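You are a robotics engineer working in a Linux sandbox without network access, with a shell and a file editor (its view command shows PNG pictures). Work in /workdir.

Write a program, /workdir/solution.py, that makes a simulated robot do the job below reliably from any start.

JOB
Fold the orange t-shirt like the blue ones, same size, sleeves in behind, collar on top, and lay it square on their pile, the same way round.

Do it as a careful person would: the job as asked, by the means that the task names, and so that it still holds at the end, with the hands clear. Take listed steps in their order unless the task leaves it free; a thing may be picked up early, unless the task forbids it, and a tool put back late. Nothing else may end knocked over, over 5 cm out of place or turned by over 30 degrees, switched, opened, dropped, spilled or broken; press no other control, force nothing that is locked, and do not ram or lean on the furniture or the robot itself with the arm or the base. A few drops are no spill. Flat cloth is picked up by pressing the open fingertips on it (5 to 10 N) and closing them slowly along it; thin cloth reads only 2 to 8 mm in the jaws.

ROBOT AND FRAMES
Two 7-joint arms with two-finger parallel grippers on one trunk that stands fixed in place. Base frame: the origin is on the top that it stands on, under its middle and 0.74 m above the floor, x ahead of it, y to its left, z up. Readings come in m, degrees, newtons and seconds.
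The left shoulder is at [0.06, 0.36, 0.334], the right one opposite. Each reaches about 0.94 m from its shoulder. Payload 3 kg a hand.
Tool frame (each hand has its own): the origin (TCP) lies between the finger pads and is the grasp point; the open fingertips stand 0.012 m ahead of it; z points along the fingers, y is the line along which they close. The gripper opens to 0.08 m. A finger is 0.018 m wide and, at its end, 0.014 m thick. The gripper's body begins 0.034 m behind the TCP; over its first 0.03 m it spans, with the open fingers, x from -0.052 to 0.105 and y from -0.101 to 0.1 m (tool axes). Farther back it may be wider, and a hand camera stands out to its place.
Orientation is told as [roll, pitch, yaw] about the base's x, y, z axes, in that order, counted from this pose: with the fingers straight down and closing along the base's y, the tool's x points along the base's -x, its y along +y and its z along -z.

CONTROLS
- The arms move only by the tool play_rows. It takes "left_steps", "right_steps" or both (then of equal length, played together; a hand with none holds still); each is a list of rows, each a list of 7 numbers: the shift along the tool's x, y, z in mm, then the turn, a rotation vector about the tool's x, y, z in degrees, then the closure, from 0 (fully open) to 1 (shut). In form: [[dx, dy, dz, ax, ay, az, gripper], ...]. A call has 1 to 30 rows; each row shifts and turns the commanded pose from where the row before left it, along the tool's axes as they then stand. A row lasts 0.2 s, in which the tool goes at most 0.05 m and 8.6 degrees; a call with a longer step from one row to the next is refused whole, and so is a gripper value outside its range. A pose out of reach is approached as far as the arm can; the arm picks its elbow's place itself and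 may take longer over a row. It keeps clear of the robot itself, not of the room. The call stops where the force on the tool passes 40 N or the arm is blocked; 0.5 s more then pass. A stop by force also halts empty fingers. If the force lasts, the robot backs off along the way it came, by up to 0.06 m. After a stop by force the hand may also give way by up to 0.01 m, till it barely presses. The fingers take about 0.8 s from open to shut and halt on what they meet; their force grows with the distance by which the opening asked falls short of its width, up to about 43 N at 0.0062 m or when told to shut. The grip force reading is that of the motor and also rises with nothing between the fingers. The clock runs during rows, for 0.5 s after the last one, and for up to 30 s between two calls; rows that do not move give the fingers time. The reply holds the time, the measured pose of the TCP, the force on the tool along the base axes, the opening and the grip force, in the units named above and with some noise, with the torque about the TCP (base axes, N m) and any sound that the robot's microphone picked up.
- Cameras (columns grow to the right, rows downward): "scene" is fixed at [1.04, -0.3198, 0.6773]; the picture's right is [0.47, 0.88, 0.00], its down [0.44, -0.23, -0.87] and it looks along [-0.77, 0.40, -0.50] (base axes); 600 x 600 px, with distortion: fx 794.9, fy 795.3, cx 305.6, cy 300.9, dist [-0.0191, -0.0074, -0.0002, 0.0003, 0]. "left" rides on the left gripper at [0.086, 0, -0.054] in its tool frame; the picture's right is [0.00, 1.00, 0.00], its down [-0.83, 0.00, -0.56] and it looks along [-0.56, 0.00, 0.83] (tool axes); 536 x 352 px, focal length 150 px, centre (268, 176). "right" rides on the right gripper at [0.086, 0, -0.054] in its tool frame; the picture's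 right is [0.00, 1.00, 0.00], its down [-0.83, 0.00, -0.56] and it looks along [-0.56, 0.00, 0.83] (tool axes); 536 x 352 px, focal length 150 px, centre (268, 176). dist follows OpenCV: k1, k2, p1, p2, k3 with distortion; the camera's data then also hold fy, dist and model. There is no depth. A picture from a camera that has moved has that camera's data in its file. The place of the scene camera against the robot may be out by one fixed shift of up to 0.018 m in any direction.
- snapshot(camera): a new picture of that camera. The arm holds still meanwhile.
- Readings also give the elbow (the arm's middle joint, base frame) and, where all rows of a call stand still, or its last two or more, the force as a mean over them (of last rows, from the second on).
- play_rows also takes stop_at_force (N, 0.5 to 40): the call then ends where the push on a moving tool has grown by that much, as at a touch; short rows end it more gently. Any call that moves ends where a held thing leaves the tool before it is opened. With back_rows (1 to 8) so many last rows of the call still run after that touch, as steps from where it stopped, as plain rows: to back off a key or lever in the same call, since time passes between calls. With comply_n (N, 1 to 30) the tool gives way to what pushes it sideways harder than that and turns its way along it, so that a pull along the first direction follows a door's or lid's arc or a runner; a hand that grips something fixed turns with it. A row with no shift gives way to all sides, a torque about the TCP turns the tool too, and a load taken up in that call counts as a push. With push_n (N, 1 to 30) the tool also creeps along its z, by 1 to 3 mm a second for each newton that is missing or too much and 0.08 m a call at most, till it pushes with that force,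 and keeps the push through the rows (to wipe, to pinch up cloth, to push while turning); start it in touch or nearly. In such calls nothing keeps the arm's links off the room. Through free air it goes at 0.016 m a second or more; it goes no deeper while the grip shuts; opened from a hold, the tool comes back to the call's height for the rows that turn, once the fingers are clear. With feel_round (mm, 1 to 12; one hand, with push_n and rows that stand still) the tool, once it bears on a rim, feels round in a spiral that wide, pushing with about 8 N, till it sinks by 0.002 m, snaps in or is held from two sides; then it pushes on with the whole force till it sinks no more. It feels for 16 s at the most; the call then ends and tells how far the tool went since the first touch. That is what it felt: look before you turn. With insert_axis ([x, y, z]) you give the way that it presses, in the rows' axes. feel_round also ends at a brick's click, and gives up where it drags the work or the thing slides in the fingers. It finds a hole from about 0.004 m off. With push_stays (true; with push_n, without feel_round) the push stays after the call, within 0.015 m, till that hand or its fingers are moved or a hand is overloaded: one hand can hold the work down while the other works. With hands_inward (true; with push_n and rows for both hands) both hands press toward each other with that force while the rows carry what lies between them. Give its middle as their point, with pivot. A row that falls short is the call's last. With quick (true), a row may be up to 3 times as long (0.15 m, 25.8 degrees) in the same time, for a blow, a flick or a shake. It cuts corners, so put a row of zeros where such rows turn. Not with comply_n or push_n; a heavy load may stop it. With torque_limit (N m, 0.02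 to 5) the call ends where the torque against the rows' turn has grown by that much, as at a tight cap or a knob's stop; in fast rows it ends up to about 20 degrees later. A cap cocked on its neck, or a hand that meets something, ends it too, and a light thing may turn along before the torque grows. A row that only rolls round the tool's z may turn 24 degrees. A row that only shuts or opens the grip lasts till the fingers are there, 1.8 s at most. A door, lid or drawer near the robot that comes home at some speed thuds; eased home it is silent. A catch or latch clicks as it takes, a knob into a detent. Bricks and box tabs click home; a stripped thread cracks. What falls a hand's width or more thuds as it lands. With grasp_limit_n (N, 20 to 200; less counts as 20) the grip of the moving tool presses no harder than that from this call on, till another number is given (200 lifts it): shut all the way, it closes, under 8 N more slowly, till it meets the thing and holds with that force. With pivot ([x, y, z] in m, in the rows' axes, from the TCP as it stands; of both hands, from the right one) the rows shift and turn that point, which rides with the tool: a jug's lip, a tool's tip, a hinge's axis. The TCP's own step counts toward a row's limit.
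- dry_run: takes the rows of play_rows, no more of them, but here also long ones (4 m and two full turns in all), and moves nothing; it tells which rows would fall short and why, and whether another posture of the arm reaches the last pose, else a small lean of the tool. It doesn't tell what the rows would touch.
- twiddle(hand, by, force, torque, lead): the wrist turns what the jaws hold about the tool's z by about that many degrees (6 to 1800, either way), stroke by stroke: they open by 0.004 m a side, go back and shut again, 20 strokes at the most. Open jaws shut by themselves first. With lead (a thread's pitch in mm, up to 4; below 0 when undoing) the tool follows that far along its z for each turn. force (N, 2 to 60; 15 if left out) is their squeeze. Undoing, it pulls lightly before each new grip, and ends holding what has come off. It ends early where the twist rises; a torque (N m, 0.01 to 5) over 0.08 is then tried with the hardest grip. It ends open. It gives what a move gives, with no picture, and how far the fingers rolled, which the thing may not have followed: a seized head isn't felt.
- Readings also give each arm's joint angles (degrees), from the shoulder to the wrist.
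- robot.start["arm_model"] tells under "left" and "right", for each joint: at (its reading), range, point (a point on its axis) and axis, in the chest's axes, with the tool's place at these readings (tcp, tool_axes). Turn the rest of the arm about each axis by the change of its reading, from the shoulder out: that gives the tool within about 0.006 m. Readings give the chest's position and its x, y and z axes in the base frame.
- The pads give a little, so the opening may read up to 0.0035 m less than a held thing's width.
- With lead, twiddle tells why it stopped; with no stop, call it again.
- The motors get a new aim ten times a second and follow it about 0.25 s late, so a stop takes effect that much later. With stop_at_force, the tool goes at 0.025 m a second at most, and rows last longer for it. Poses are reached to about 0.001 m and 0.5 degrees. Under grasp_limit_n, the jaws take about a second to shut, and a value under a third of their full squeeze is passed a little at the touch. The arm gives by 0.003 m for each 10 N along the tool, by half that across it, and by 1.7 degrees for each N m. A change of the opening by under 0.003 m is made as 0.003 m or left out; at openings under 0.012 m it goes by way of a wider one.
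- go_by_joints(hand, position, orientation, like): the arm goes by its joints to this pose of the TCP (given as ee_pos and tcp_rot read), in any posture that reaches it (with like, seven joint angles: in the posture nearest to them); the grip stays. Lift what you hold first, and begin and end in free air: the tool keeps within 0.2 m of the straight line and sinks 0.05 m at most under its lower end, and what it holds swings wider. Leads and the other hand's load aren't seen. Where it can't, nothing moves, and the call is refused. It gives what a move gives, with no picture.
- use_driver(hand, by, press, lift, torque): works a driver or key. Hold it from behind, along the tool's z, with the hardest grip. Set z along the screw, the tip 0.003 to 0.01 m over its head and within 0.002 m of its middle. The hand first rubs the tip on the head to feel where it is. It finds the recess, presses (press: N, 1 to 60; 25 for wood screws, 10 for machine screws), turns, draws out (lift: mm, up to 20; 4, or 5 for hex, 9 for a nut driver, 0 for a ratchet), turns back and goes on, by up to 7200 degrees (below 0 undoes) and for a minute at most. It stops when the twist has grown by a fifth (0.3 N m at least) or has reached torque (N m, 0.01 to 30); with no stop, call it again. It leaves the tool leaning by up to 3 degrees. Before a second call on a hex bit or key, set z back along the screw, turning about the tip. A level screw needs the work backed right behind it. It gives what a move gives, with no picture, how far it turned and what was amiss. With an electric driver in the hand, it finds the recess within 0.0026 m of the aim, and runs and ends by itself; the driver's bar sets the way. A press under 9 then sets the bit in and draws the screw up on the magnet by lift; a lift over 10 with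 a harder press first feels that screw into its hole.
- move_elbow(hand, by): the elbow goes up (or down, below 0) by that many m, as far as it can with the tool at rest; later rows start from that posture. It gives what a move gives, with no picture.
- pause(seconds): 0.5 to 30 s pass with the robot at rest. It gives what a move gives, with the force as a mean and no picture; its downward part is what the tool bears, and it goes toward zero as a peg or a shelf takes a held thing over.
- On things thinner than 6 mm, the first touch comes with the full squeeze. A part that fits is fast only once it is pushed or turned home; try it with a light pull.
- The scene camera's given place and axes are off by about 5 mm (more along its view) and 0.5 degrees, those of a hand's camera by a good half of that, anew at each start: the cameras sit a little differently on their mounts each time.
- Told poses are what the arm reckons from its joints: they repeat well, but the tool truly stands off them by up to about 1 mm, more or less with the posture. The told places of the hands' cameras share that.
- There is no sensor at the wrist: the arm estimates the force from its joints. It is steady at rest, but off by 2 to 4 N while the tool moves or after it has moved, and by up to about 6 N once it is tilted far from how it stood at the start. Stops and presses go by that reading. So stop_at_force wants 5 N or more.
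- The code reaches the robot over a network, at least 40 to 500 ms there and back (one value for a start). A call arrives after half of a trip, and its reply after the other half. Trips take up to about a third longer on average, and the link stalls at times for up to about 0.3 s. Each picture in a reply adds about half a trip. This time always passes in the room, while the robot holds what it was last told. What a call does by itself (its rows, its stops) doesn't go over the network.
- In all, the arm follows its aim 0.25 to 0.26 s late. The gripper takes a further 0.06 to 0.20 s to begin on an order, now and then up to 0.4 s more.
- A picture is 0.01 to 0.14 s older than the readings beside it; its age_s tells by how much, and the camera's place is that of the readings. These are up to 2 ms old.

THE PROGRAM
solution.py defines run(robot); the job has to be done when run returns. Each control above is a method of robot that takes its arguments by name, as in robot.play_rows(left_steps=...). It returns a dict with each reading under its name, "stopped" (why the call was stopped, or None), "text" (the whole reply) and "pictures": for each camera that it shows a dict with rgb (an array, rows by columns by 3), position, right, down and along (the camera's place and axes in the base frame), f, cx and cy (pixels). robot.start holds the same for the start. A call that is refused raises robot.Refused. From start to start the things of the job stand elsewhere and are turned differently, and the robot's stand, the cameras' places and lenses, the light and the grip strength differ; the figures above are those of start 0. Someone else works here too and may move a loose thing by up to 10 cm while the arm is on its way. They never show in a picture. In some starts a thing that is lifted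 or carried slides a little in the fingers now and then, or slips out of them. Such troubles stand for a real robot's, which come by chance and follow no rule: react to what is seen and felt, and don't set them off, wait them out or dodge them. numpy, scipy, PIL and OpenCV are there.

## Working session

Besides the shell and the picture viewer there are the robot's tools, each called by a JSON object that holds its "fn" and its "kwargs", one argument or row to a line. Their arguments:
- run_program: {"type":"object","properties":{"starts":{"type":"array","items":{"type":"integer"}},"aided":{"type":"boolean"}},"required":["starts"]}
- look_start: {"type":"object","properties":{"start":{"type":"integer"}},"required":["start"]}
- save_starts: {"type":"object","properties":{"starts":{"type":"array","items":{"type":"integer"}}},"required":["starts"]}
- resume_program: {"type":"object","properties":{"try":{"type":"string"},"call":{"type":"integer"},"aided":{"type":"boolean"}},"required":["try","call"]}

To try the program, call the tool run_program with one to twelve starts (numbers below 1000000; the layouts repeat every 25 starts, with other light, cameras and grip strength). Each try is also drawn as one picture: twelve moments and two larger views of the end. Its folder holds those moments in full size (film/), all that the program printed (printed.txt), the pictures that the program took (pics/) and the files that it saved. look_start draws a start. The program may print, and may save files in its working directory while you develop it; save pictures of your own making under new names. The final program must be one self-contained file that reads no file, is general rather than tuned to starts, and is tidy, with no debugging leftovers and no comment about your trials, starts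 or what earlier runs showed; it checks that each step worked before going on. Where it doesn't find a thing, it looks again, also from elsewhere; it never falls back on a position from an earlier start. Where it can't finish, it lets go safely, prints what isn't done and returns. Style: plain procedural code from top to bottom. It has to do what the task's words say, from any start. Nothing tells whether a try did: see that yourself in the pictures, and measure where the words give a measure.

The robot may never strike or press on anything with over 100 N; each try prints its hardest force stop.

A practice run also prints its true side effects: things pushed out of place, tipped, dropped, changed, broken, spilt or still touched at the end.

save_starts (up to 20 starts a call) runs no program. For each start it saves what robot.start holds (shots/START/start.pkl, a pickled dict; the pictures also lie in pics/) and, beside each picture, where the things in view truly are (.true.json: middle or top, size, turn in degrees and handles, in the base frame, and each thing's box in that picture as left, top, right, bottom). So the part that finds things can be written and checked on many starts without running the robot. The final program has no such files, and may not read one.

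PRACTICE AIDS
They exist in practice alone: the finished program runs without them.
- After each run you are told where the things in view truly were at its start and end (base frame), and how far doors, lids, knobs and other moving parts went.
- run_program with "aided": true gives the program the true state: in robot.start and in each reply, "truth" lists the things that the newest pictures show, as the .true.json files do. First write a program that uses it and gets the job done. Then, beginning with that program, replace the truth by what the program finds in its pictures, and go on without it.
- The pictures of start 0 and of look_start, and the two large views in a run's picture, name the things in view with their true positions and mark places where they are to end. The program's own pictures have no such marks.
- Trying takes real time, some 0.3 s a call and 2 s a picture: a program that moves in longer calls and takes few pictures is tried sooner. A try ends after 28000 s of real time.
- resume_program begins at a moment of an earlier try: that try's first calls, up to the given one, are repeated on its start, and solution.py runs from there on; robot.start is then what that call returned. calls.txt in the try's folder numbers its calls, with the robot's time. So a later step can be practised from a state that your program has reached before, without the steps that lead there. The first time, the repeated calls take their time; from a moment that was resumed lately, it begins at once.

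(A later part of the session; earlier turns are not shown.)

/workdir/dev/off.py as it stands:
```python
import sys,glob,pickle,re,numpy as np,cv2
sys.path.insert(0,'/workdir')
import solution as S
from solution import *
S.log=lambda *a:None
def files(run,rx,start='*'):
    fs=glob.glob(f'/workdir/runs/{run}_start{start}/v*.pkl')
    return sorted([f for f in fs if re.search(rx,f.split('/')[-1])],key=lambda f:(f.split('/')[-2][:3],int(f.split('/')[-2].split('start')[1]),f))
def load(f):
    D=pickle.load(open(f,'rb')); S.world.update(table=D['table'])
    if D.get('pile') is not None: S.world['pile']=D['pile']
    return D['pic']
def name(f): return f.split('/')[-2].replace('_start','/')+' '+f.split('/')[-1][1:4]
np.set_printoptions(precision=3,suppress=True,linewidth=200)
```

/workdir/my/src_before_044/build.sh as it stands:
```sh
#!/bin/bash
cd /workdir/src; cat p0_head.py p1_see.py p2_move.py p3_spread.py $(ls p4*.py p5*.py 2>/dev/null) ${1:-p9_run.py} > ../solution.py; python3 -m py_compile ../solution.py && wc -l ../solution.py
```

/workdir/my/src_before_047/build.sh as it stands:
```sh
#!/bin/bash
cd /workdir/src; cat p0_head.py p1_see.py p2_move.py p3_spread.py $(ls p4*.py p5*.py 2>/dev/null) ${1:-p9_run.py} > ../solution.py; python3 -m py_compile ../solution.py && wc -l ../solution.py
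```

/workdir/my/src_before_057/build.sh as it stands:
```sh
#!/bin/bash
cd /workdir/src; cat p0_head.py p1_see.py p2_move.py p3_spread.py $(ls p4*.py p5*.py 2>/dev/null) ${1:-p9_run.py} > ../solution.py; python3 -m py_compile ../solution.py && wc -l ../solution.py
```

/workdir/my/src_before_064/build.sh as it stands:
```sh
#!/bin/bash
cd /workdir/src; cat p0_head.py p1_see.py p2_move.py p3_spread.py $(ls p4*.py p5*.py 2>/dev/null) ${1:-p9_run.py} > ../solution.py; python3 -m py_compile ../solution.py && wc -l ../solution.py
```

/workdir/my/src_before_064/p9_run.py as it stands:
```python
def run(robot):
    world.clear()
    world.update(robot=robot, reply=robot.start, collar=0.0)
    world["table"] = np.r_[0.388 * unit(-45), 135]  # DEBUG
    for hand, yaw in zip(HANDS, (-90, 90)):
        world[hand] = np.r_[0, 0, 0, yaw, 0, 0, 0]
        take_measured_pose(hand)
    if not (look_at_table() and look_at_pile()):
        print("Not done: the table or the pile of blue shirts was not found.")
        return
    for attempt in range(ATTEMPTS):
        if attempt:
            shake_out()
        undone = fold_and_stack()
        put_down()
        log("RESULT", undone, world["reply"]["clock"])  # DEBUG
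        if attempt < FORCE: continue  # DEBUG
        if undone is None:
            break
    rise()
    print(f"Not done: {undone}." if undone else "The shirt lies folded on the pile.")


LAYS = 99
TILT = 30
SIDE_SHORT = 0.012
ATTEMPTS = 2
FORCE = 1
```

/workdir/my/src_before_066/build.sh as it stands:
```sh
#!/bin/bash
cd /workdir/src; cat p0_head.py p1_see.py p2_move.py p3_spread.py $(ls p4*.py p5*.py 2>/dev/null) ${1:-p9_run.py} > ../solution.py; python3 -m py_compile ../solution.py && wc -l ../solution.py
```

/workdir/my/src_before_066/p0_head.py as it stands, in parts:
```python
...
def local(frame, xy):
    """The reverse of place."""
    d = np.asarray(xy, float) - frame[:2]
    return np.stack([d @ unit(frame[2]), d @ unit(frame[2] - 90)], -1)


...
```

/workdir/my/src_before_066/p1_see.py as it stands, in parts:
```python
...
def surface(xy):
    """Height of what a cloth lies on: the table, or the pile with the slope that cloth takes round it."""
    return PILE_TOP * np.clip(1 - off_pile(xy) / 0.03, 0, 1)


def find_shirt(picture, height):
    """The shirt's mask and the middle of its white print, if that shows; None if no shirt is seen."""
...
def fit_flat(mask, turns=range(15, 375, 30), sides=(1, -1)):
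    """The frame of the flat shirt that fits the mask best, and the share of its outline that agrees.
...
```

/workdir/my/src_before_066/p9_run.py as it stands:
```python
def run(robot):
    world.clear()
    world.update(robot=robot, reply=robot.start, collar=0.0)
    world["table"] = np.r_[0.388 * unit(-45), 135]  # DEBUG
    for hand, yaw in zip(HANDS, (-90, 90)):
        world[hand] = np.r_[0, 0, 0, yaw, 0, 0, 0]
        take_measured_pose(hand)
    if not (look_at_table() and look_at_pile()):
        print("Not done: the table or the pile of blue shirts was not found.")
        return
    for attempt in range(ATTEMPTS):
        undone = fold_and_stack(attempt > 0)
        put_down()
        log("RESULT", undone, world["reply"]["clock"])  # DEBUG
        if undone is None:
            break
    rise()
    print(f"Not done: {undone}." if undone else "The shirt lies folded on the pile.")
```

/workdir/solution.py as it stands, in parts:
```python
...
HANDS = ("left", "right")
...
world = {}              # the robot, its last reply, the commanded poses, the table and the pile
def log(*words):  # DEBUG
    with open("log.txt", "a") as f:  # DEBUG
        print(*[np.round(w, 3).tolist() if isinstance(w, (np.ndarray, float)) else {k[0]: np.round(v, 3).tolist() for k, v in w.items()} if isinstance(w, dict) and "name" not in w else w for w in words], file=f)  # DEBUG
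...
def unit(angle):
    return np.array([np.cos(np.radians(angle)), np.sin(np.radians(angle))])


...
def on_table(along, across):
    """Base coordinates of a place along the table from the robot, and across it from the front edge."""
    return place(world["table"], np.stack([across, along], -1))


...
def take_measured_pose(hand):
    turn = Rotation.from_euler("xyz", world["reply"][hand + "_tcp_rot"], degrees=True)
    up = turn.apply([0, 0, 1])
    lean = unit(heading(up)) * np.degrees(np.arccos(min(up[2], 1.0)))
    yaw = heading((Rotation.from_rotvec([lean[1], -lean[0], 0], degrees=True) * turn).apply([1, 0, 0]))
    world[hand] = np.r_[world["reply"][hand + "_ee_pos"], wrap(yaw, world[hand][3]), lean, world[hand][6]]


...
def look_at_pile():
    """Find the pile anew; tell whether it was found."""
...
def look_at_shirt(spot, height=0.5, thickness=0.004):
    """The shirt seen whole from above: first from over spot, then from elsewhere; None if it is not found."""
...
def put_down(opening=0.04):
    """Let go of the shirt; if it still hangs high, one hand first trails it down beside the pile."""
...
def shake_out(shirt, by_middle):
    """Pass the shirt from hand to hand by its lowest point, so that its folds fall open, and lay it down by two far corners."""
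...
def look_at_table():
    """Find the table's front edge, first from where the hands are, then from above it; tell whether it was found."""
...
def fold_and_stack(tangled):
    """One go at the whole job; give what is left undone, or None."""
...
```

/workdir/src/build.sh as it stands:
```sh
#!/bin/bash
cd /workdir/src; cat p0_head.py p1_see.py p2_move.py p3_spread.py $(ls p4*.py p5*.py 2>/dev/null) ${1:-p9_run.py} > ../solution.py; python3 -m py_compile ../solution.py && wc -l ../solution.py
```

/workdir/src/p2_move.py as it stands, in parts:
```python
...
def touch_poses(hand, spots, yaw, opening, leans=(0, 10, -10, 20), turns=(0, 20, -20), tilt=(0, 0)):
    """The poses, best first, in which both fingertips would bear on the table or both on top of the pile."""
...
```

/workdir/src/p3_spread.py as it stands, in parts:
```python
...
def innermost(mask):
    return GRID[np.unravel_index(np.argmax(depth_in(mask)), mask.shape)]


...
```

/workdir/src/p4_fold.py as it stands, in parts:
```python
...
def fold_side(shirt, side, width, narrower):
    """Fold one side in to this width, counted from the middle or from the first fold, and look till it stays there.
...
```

```bash
cd /workdir; cat > src/x17.py <<'EOF'
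TIME_LIMIT = 270
def run(robot):
    world.clear()
    world.update(robot=robot, reply=robot.start)
    world["table"] = np.r_[0.388 * unit(-45), 135]  # DEBUG
    for hand, yaw in zip(HANDS, (-90, 90)):
        world[hand] = np.r_[0, 0, 0, yaw, 0, 0, 0]
        take_measured_pose(hand)
    look_at_table() and look_at_pile()
    undone = fold_and_stack(False)
    put_down()
    log("RESULT", undone, world["reply"]["clock"])
    if undone is None and world["reply"]["clock"] < 365:
        world["tag"] = "spread"
        shirt = look_at_shirt(on_table(0.29, 0.23))
        log("RESULT shake", shake_out(shirt, True), world["reply"]["clock"])
        world["tag"] = "spread"
        look_at_shirt(on_table(0.29, 0.23))
EOF
src/build.sh x17.py; cat > dev/undef.py <<'EOF'
import ast,builtins,sys
t=ast.parse(open('/workdir/solution.py').read())
top={n.name for n in t.body if isinstance(n,ast.FunctionDef)}|set(dir(builtins))
for n in t.body:
    if isinstance(n,(ast.Import,ast.ImportFrom)): top|={(a.asname or a.name).split('.')[0] for a in n.names}
    elif isinstance(n,ast.Assign): top|={x.id for x in ast.walk(n) if isinstance(x,ast.Name) and isinstance(x.ctx,ast.Store)}
used=set()
for f in t.body:
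    if isinstance(f,ast.FunctionDef):
        st={x.id for x in ast.walk(f) if isinstance(x,ast.Name) and isinstance(x.ctx,ast.Store)}
        loc=st|{x.arg for x in ast.walk(f) if isinstance(x,ast.arg)}|{x.name for x in ast.walk(f) if isinstance(x,ast.FunctionDef)}
        ld={x.id for x in ast.walk(f) if isinstance(x,ast.Name) and isinstance(x.ctx,ast.Load)}; used|=ld
        if ld-loc-top: print('undefined',f.name,ld-loc-top)
        un=(st|{a.arg for a in f.args.args})-ld-{'_'}
        if un: print('unused',f.name,un)
        sh=st&{n.name for n in t.body if isinstance(n,ast.FunctionDef)}
        if sh: print('shadows',f.name,sh)
print('unused top',{n.name for n in t.body if isinstance(n,ast.FunctionDef)}-used-{'run'})
EOF
python3 dev/undef.py
```

```text
1303 ../solution.py
shadows along_path {'run'}
shadows arm_line {'span'}
shadows room {'span'}
unused top {'mirrored'}
```

```bash
cd /workdir; cat > dev/e25.py <<'EOF'
import sys; sys.path.insert(0,'/workdir/dev')
from off import *
S.log=lambda *a:print(*a) if a[0] in('reach','PUSH') else None
def sh(f,t=0.008): 
    p=load(f); return S.find_shirt(p,S.surface(S.GRID)+t)
for s in (79,75,83):
    S.turn_over=lambda spots,lines,frame,side,ff:print('TURN',{h:len(v) for h,v in spots.items()},lines,ff)
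    f=[x for x in files('065','spread',s) if x<files('065','first',s)[0]][-1]; a=sh(f); fr=S.fit_flat(a['mask'],[135],(-1,))[0]
    S.look_at_shirt=lambda *k:sh(files('065','first',s)[0])
    print(s,S.fold_side(dict(a,frame=fr),-1,0.094,(0.006,0.02)) is not None)
    a=sh(files('065','near',s)[-1]); fr=S.fit_flat(a['mask'],[135],(1,))[0]
    S.look_at_shirt=lambda *k:sh(files('065','strip',s)[-1])
    print(s,S.fold_side(dict(a,frame=fr),1,0.188,(0.006,0.032)) is not None)
for s in (78,85,77,79):
    f=[x for x in files('065','spread',s) if x>files('065','_end',s)[0]][0]; a=sh(f,0.004); c=S.innermost(a['mask'])
    print(s,c,S.local(S.world['pile']['frame'],c),[S.touch_poses(h,[c],y,0.045)[:1] for h,y in(('right',90),('left',-90))])
EOF
python3 dev/e25.py
```

```text
reach -1 0.21200000000000024 0.0
reach -1 0.14700000000000019 0.0
TURN {'left': 12, 'right': 3} {'left': 0.088, 'right': 0.074} {'left': 0, 'right': 0}
reach -1 0.09200000000000012 0.0
reach -1 0.08600000000000012 0.0
79 True
reach 1 0.2540000000000003 0.08600000000000012
reach 1 0.1630000000000002 0.07750000000000011
TURN {'left': 12, 'right': 3} {'left': np.float64(0.09599999999999988), 'right': np.float64(0.07849999999999989)} {'left': np.float64(0.08600000000000012), 'right': np.float64(0.07750000000000011)}
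reach 1 0.10000000000000013 0.0725000000000001
reach 1 0.09200000000000012 0.0620000000000001
79 True
reach -1 0.20500000000000024 0.0
reach -1 0.14300000000000018 0.0
TURN {'left': 12, 'right': 3} {'left': 0.088, 'right': 0.074} {'left': 0, 'right': 0}
reach -1 0.09700000000000013 0.0
reach -1 0.09100000000000012 0.0
75 True
reach 1 0.1730000000000002 0.08850000000000012
reach 1 0.1610000000000002 0.09050000000000012
TURN {'left': 12, 'right': 3} {'left': np.float64(0.09349999999999987), 'right': np.float64(0.06549999999999988)} {'left': np.float64(0.08850000000000012), 'right': np.float64(0.09050000000000012)}
reach 1 0.02100000000000006 0.1605000000000002
reach 1 0.0630000000000001 0.10200000000000013
75 True
reach -1 0.21000000000000024 0.0
reach -1 0.1580000000000002 0.0
TURN {'left': 12, 'right': 3} {'left': 0.088, 'right': 0.074} {'left': 0, 'right': 0}
reach -1 0.09300000000000012 0.0
reach -1 0.08900000000000012 0.0
83 True
reach 1 0.22900000000000026 0.08450000000000012
reach 1 0.1540000000000002 0.07450000000000011
TURN {'left': 12, 'right': 3} {'left': np.float64(0.09749999999999988), 'right': np.float64(0.08149999999999989)} {'left': np.float64(0.08450000000000012), 'right': np.float64(0.07450000000000011)}
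reach 1 0.09900000000000013 0.08050000000000011
reach 1 0.09800000000000013 0.0665000000000001
83 True
78 [0.532 0.372] [-0.018  0.03 ] [[], [array([  0.532,   0.372,   0.056, -90.   ,   0.   ,   0.   ,   0.438])]]
85 [0.558 0.42 ] [-0.009  0.039] [[], [array([  0.558,   0.42 ,   0.056, -90.   ,   0.   ,   0.   ,   0.438])]]
77 [0.568 0.338] [-0.022  0.027] [[], [array([  0.568,   0.338,   0.056, -90.   ,   0.   ,   0.   ,   0.438])]]
79 [0.564 0.294] [-0.007  0.02 ] [[], [array([  0.564,   0.294,   0.056, -90.   ,   0.   ,   0.   ,   0.438])]]
```

{"fn": "run_program", "kwargs": {
  "starts": [101,126,151,96,121,100,125,97,93,103,91,98]
}}

```text
start 101: the program ran to its end; ended at 403 s after 223 calls; force stops 0; side effects: none; picture: runs/068_start101/film.png
truly, at the start (base frame, m): orange t-shirt middle [0.253, 0.049, 0.026], its own corners (two of the hem, then the upper outer ends) [[0.247, 0.068, 0.001], [0.223, 0.006, 0.001], [0.207, -0.034, 0.005], [0.271, 0.147, 0.001]], the middle of its top edge [0.162, -0.021, 0.001], 24% lying open; folded blue t-shirt middle [0.495, 0.166, 0.031], turned 50.0 degrees; folded blue t-shirt middle [0.489, 0.179, 0.01], turned 47.0 degrees
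truly, at the end (base frame, m): orange t-shirt middle [0.502, 0.153, 0.059], its own corners (two of the hem, then the upper outer ends) [[0.432, 0.193, 0.054], [0.486, 0.232, 0.057], [0.459, 0.153, 0.072], [0.454, 0.114, 0.063]], the middle of its top edge [0.407, 0.228, 0.043], 27% lying open; folded blue t-shirt middle [0.495, 0.166, 0.031], turned 50.0 degrees; folded blue t-shirt middle [0.489, 0.179, 0.01], turned 47.0 degrees

start 126: the program ran to its end; ended at 468 s after 272 calls; force stops 0; side effects: none; picture: runs/068_start126/film.png
truly, at the start (base frame, m): orange t-shirt middle [0.253, 0.049, 0.026], its own corners (two of the hem, then the upper outer ends) [[0.247, 0.068, 0.001], [0.223, 0.006, 0.001], [0.207, -0.034, 0.005], [0.271, 0.147, 0.001]], the middle of its top edge [0.162, -0.021, 0.001], 24% lying open; folded blue t-shirt middle [0.495, 0.166, 0.031], turned 50.0 degrees; folded blue t-shirt middle [0.489, 0.179, 0.01], turned 47.0 degrees
truly, at the end (base frame, m): orange t-shirt middle [0.505, 0.15, 0.057], its own corners (two of the hem, then the upper outer ends) [[0.431, 0.174, 0.057], [0.461, 0.222, 0.055], [0.499, 0.21, 0.051], [0.476, 0.142, 0.065]], the middle of its top edge [0.412, 0.219, 0.043], 27% lying open; folded blue t-shirt middle [0.497, 0.161, 0.031], turned 51.0 degrees; folded blue t-shirt middle [0.489, 0.175, 0.01], turned 48.0 degrees

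start 151: the program ran to its end; ended at 369 s after 243 calls; force stops 0; side effects: none; picture: runs/068_start151/film.png
truly, at the start (base frame, m): orange t-shirt middle [0.253, 0.049, 0.026], its own corners (two of the hem, then the upper outer ends) [[0.247, 0.068, 0.001], [0.223, 0.006, 0.001], [0.207, -0.034, 0.005], [0.271, 0.147, 0.001]], the middle of its top edge [0.162, -0.021, 0.001], 24% lying open; folded blue t-shirt middle [0.495, 0.166, 0.031], turned 50.0 degrees; folded blue t-shirt middle [0.489, 0.179, 0.01], turned 47.0 degrees
truly, at the end (base frame, m): orange t-shirt middle [0.51, 0.144, 0.057], its own corners (two of the hem, then the upper outer ends) [[0.437, 0.191, 0.05], [0.469, 0.24, 0.058], [0.494, 0.155, 0.059], [0.508, 0.057, 0.055]], the middle of its top edge [0.429, 0.24, 0.043], 26% lying open; folded blue t-shirt middle [0.495, 0.166, 0.031], turned 50.0 degrees; folded blue t-shirt middle [0.489, 0.179, 0.01], turned 47.0 degrees

start 96: the program ran to its end; ended at 478 s after 238 calls; force stops 0; side effects: none; picture: runs/068_start96/film.png
truly, at the start (base frame, m): orange t-shirt middle [0.247, 0.047, 0.026], its own corners (two of the hem, then the upper outer ends) [[0.233, 0.059, 0.001], [0.244, -0.007, 0.001], [0.252, -0.048, 0.005], [0.211, 0.139, 0.001]], the middle of its top edge [0.207, -0.061, 0.001], 24% lying open; folded blue t-shirt middle [0.45, 0.21, 0.031], turned 61.0 degrees; folded blue t-shirt middle [0.44, 0.218, 0.01], turned 59.0 degrees
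truly, at the end (base frame, m): orange t-shirt middle [0.256, 0.061, 0.01], its own corners (two of the hem, then the upper outer ends) [[0.415, -0.061, 0.033], [0.359, -0.116, 0.025], [0.139, 0.07, 0.017], [0.254, 0.226, 0.02]], the middle of its top edge [0.103, 0.169, 0.002], 51% lying open; folded blue t-shirt middle [0.45, 0.209, 0.031], turned 61.0 degrees; folded blue t-shirt middle [0.44, 0.218, 0.01], turned 59.0 degrees

start 121: the program ran to its end; ended at 424 s after 250 calls; force stops 0; side effects: none; picture: runs/068_start121/film.png
truly, at the start (base frame, m): orange t-shirt middle [0.247, 0.047, 0.026], its own corners (two of the hem, then the upper outer ends) [[0.233, 0.059, 0.001], [0.244, -0.007, 0.001], [0.252, -0.048, 0.005], [0.211, 0.139, 0.001]], the middle of its top edge [0.207, -0.061, 0.001], 24% lying open; folded blue t-shirt middle [0.45, 0.21, 0.031], turned 61.0 degrees; folded blue t-shirt middle [0.44, 0.218, 0.01], turned 59.0 degrees
truly, at the end (base frame, m): orange t-shirt middle [0.333, -0.007, 0.013], its own corners (two of the hem, then the upper outer ends) [[0.388, -0.071, 0.022], [0.416, -0.061, 0.008], [0.379, 0.002, 0.019], [0.313, -0.128, 0.009]], the middle of its top edge [0.432, -0.063, 0.004], 31% lying open; folded blue t-shirt middle [0.45, 0.21, 0.031], turned 61.0 degrees; folded blue t-shirt middle [0.44, 0.218, 0.01], turned 59.0 degrees

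start 100: the program ran to its end; ended at 437 s after 272 calls; force stops 0; side effects: none; picture: runs/068_start100/film.png
truly, at the start (base frame, m): orange t-shirt middle [0.247, -0.043, 0.026], its own corners (two of the hem, then the upper outer ends) [[0.24, -0.026, 0.001], [0.221, -0.09, 0.001], [0.211, -0.131, 0.005], [0.254, 0.055, 0.001]], the middle of its top edge [0.164, -0.123, 0.001], 24% lying open; folded blue t-shirt middle [0.373, 0.261, 0.031], turned 66.0 degrees; folded blue t-shirt middle [0.365, 0.271, 0.01], turned 63.0 degrees
truly, at the end (base frame, m): orange t-shirt middle [0.34, -0.066, 0.03], its own corners (two of the hem, then the upper outer ends) [[0.272, 0.004, 0.002], [0.309, 0.022, 0.017], [0.353, -0.052, 0.05], [0.252, -0.008, 0.01]], the middle of its top edge [0.361, -0.05, 0.016], 18% lying open; folded blue t-shirt middle [0.373, 0.261, 0.031], turned 66.0 degrees; folded blue t-shirt middle [0.365, 0.271, 0.01], turned 63.0 degrees

start 125: the program ran to its end; ended at 433 s after 277 calls; force stops 0; side effects: none; picture: runs/068_start125/film.png
truly, at the start (base frame, m): orange t-shirt middle [0.247, -0.043, 0.026], its own corners (two of the hem, then the upper outer ends) [[0.24, -0.026, 0.001], [0.221, -0.09, 0.001], [0.211, -0.131, 0.005], [0.254, 0.055, 0.001]], the middle of its top edge [0.164, -0.123, 0.001], 24% lying open; folded blue t-shirt middle [0.373, 0.261, 0.031], turned 66.0 degrees; folded blue t-shirt middle [0.365, 0.271, 0.01], turned 63.0 degrees
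truly, at the end (base frame, m): orange t-shirt middle [0.395, 0.256, 0.059], its own corners (two of the hem, then the upper outer ends) [[0.297, 0.283, 0.051], [0.332, 0.314, 0.053], [0.425, 0.325, 0.064], [0.397, 0.194, 0.05]], the middle of its top edge [0.288, 0.305, 0.043], 26% lying open; folded blue t-shirt middle [0.373, 0.261, 0.031], turned 66.0 degrees; folded blue t-shirt middle [0.365, 0.271, 0.01], turned 63.0 degrees

start 97: the program ran to its end; ended at 425 s after 233 calls; force stops 0; side effects: none; picture: runs/068_start97/film.png
truly, at the start (base frame, m): orange t-shirt middle [0.275, -0.012, 0.026], its own corners (two of the hem, then the upper outer ends) [[0.264, 0.004, 0.001], [0.257, -0.062, 0.001], [0.254, -0.104, 0.005], [0.265, 0.087, 0.001]], the middle of its top edge [0.207, -0.105, 0.001], 24% lying open; folded blue t-shirt middle [0.449, 0.184, 0.031], turned 65.0 degrees; folded blue t-shirt middle [0.44, 0.194, 0.01], turned 62.0 degrees
truly, at the end (base frame, m): orange t-shirt middle [0.46, 0.186, 0.056], its own corners (two of the hem, then the upper outer ends) [[0.333, 0.134, 0.022], [0.436, 0.268, 0.055], [0.417, 0.187, 0.059], [0.415, 0.151, 0.049]], the middle of its top edge [0.357, 0.249, 0.043], 31% lying open; folded blue t-shirt middle [0.449, 0.184, 0.031], turned 65.0 degrees; folded blue t-shirt middle [0.44, 0.194, 0.01], turned 62.0 degrees

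start 93: the program ran to its end; ended at 407 s after 250 calls; force stops 0; side effects: none; picture: runs/068_start93/film.png
truly, at the start (base frame, m): orange t-shirt middle [0.204, 0.0, 0.026], its own corners (two of the hem, then the upper outer ends) [[0.197, 0.017, 0.001], [0.178, -0.047, 0.001], [0.167, -0.087, 0.005], [0.212, 0.098, 0.001]], the middle of its top edge [0.121, -0.079, 0.001], 24% lying open; folded blue t-shirt middle [0.472, 0.183, 0.031], turned 42.0 degrees; folded blue t-shirt middle [0.473, 0.199, 0.01], turned 39.0 degrees
truly, at the end (base frame, m): orange t-shirt middle [0.479, 0.17, 0.058], its own corners (two of the hem, then the upper outer ends) [[0.411, 0.23, 0.057], [0.462, 0.266, 0.056], [0.433, 0.204, 0.062], [0.396, 0.119, 0.063]], the middle of its top edge [0.402, 0.263, 0.043], 27% lying open; folded blue t-shirt middle [0.472, 0.183, 0.031], turned 42.0 degrees; folded blue t-shirt middle [0.473, 0.199, 0.01], turned 39.0 degrees

start 103: the program ran to its end; ended at 380 s after 228 calls; force stops 0; side effects: none; picture: runs/068_start103/film.png
truly, at the start (base frame, m): orange t-shirt middle [0.282, 0.07, 0.026], its own corners (two of the hem, then the upper outer ends) [[0.27, 0.084, 0.001], [0.274, 0.017, 0.001], [0.277, -0.025, 0.005], [0.257, 0.165, 0.001]], the middle of its top edge [0.23, -0.033, 0.001], 24% lying open; folded blue t-shirt middle [0.506, 0.346, 0.031], turned 69.0 degrees; folded blue t-shirt middle [0.499, 0.358, 0.01], turned 66.0 degrees
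truly, at the end (base frame, m): orange t-shirt middle [0.52, 0.339, 0.059], its own corners (two of the hem, then the upper outer ends) [[0.456, 0.345, 0.045], [0.489, 0.397, 0.053], [0.464, 0.328, 0.064], [0.49, 0.359, 0.046]], the middle of its top edge [0.402, 0.402, 0.044], 29% lying open; folded blue t-shirt middle [0.506, 0.346, 0.031], turned 69.0 degrees; folded blue t-shirt middle [0.499, 0.358, 0.01], turned 66.0 degrees

start 91: the program ran to its end; ended at 307 s after 191 calls; force stops 0; side effects: kids tee is still touched; picture: runs/068_start91/film.png
truly, at the start (base frame, m): orange t-shirt middle [0.363, 0.163, 0.026], its own corners (two of the hem, then the upper outer ends) [[0.353, 0.179, 0.001], [0.345, 0.113, 0.001], [0.341, 0.071, 0.005], [0.356, 0.261, 0.001]], the middle of its top edge [0.293, 0.071, 0.001], 24% lying open; folded blue t-shirt middle [0.578, 0.286, 0.031], turned 81.0 degrees; folded blue t-shirt middle [0.572, 0.297, 0.01], turned 78.0 degrees
truly, at the end (base frame, m): orange t-shirt middle [0.306, 0.096, 0.006], its own corners (two of the hem, then the upper outer ends) [[0.567, 0.043, 0.002], [0.373, -0.116, 0.014], [0.117, 0.096, 0.013], [0.364, 0.268, 0.001]], the middle of its top edge [0.163, 0.215, 0.002], 84% lying open; folded blue t-shirt middle [0.578, 0.286, 0.031], turned 81.0 degrees; folded blue t-shirt middle [0.572, 0.297, 0.01], turned 78.0 degrees

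start 98: the program ran to its end; ended at 371 s after 220 calls; force stops 0; side effects: none; picture: runs/068_start98/film.png
truly, at the start (base frame, m): orange t-shirt middle [0.278, 0.087, 0.026], its own corners (two of the hem, then the upper outer ends) [[0.273, 0.106, 0.001], [0.245, 0.045, 0.001], [0.228, 0.006, 0.005], [0.301, 0.183, 0.001]], the middle of its top edge [0.184, 0.021, 0.001], 24% lying open; folded blue t-shirt middle [0.525, 0.366, 0.031], turned 49.0 degrees; folded blue t-shirt middle [0.519, 0.38, 0.01], turned 46.0 degrees
truly, at the end (base frame, m): orange t-shirt middle [0.537, 0.357, 0.061], its own corners (two of the hem, then the upper outer ends) [[0.452, 0.391, 0.043], [0.522, 0.434, 0.047], [0.514, 0.406, 0.062], [0.55, 0.385, 0.058]], the middle of its top edge [0.44, 0.442, 0.043], 27% lying open; folded blue t-shirt middle [0.525, 0.366, 0.031], turned 49.0 degrees; folded blue t-shirt middle [0.519, 0.38, 0.01], turned 46.0 degrees
```

```bash
cd /workdir; cat dev/sum.py | head -40; python3 dev/sum.py 068
```

```text
import sys,re,glob,ast,numpy as np
def nums(s): return [float(x) for x in re.findall(r'-?\d+\.?\d*(?:e-?\d+)?|nan',s.replace('float64',''))]
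mm=lambda v:' '.join('nan' if x!=x else '%d'%round(x*1000) for x in v)
for d in sorted(glob.glob(f'/workdir/runs/{sys.argv[1]}_start*'),key=lambda d:int(d.split('start')[-1])):
    if sys.argv[2:] and d.split('start')[-1] not in sys.argv[2:]: continue
    out=[d.split('start')[-1]+':']
    for l in open(d+'/log.txt'):
        n=nums(l)
        if l.startswith('lane'): out.append(l.split()[2][0]+'%d'%(100*n[-1]))
        elif l.startswith('near edge'): out.append('near[%s]'%mm([n[0],n[3]]))
        elif l.startswith('edges'): out.append('w[%s]'%mm((np.array(n[:5])+n[5:])[[0,2,3]]))
        elif l.startswith('crease'): out.append('c[%s]'%mm(n))
        elif l.startswith('final crease'): out.append('f[%s]'%mm(n))
        elif l.startswith('rough'): out.append('r[%s]'%mm(n))
        elif l.startswith('shake'): out.append('SHAKE'+('?' if 'None' in l else ''))
        elif l.startswith('PILE'): out.append('PILE!')
        elif l.startswith('spots') and l.endswith('None\n'): out.append('x')
        elif l.startswith('MISSED'): out.append('MISS')
        elif l.startswith('END'): out.append('END proud[%s] turn %d size[%s] out %s print[%s]'%(mm(n[:4]),n[6],mm(n[7:9]),mm(n[9:10]),mm(n[10:12]))+(' '+' '.join('%.2f'%x for x in n[12:]) if n[12:] else ''))
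        elif l.startswith('RESULT'): out.append('=> '+l[7:].strip()[:45]+'\n   ')
    print(' '.join(out).rstrip())
91: t27 h30 h35 h30 h24 => the orange shirt could not be spread out 306.
93: x t30 h27 r[19 298 427] near[73 90] w[149 179 180] c[-242 -234 -27 4] f[-197 -206] END proud[2 4 2 17] turn -1 size[215 182] out 21 print[-34 -6] => it does not lie neatly on the pile 407.2
96: t28 h25 h24 r[17 305 397] near[82 83] w[142 189 188] => it is not folded in half 477.0
97: t28 h29 r[18 310 415] near[81 84] w[148 181 185] c[-228 -227 -51 0] f[-221 -218] END proud[8 20 1 14] turn -1 size[222 209] out 11 print[-24 14] => it does not lie neatly on the pile 424.2
98: t29 h28 r[19 308 426] near[74 78] w[162 168 175] c[-253 -254 -25 0] f[-212 -213] END proud[13 -1 9 5] turn 0 size[235 187] out 8 print[-30 2] => None 370.2
100: t28 h27 r[14 307 419] near[80 88] w[152 173 176] c[-237 -227 -44 5] f[-210 -217] END proud[18 1 7 11] turn 3 size[234 188] out 12 print[-22 -8] => None 364.5
    SHAKE => shake lost 432.3
101: t28 h27 r[17 310 415] near[75 90] w[152 173 176] c[-224 -247 -30 -8] f[-218 -216] END proud[7 0 3 3] turn 1 size[218 178] out 9 print[-28 -1] => None 402.0
103: t29 h27 r[10 312 401] near[76 81] w[146 166 173] c[-218 -224 -56 -3] f[-216 -214] END proud[15 4 13 1] turn -1 size[236 177] out 9 print[-23 4] => None 379.1
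121: t29 h24 r[15 292 407] near[78 81] w[168 189 192] c[-229 -219 -56 5] f[-212 -214] => it is folded, but not on the pile 423.5
125: t28 h24 r[14 300 386] h28 r[11 310 384] near[90 99] near[82 102] w[164 172 184] MISS c[-217 -207 -75 5] f[-217 -205] END proud[-7 13 6 10] turn 1 size[217 184] out 25 print[-35 -10] => it does not lie neatly on the pile 433.1
126: t23 h22 r[21 276 411] x r[19 275 421] h23 r[10 280 417] near[76 91] w[152 174 173] c[-233 -230 -42 1] f[-216 -216] END proud[5 -2 9 5] turn 3 size[223 180] out 9 print[-28 5] => None 467.9
151: t28 h28 r[12 302 412] near[82 91] near[80 88] w[154 164 169] MISS c[-231 -206 -69 8] f[-221 -212] END proud[-7 -1 14 6] turn 0 size[223 181] out 6 print[-38 -5] => None 369.2
```

```bash
cd /workdir && ls runs | tail -15 && wc -l src/*.py && cat src/build.sh && cat src/p9_run.py && cat src/x17.py
```

```text
065_start86
066_start79
067_start79
068_start100
068_start101
068_start103
068_start121
068_start125
068_start126
068_start151
068_start91
068_start93
068_start96
068_start97
068_start98
   26 src/_exp.py
   80 src/p0_head.py
  242 src/p1_see.py
  419 src/p2_move.py
  245 src/p3_spread.py
  299 src/p4_fold.py
   18 src/p9_run.py
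   10 src/t_fit.py
   14 src/t_see.py
   20 src/x1.py
   13 src/x10.py
    6 src/x11.py
    9 src/x12.py
   11 src/x13.py
   16 src/x14.py
   35 src/x15.py
    7 src/x16.py
   18 src/x17.py
   17 src/x2.py
   19 src/x3.py
   23 src/x4.py
   41 src/x5.py
   49 src/x6.py
   39 src/x7.py
   16 src/x8.py
   16 src/x9.py
 1708 total
#!/bin/bash
cd /workdir/src; cat p0_head.py p1_see.py p2_move.py p3_spread.py $(ls p4*.py p5*.py 2>/dev/null) ${1:-p9_run.py} > ../solution.py; python3 -m py_compile ../solution.py && wc -l ../solution.py
def run(robot):
    world.clear()
    world.update(robot=robot, reply=robot.start)
    world["table"] = np.r_[0.388 * unit(-45), 135]  # DEBUG
    for hand, yaw in zip(HANDS, (-90, 90)):
        world[hand] = np.r_[0, 0, 0, yaw, 0, 0, 0]
        take_measured_pose(hand)
    if not (look_at_table() and look_at_pile()):
        print("Not done: the table or the pile of blue shirts was not found.")
        return
    for attempt in range(ATTEMPTS):
        undone = fold_and_stack(attempt > 0)
        put_down()
        log("RESULT", undone, world["reply"]["clock"])  # DEBUG
        if undone is None:
            break
    rise()
    print(f"Not done: {undone}." if undone else "The shirt lies folded on the pile.")
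TIME_LIMIT = 270
def run(robot):
    world.clear()
    world.update(robot=robot, reply=robot.start)
    world["table"] = np.r_[0.388 * unit(-45), 135]  # DEBUG
    for hand, yaw in zip(HANDS, (-90, 90)):
        world[hand] = np.r_[0, 0, 0, yaw, 0, 0, 0]
        take_measured_pose(hand)
    look_at_table() and look_at_pile()
    undone = fold_and_stack(False)
    put_down()
    log("RESULT", undone, world["reply"]["clock"])
    if undone is None and world["reply"]["clock"] < 365:
        world["tag"] = "spread"
        shirt = look_at_shirt(on_table(0.29, 0.23))
        log("RESULT shake", shake_out(shirt, True), world["reply"]["clock"])
        world["tag"] = "spread"
        look_at_shirt(on_table(0.29, 0.23))
```

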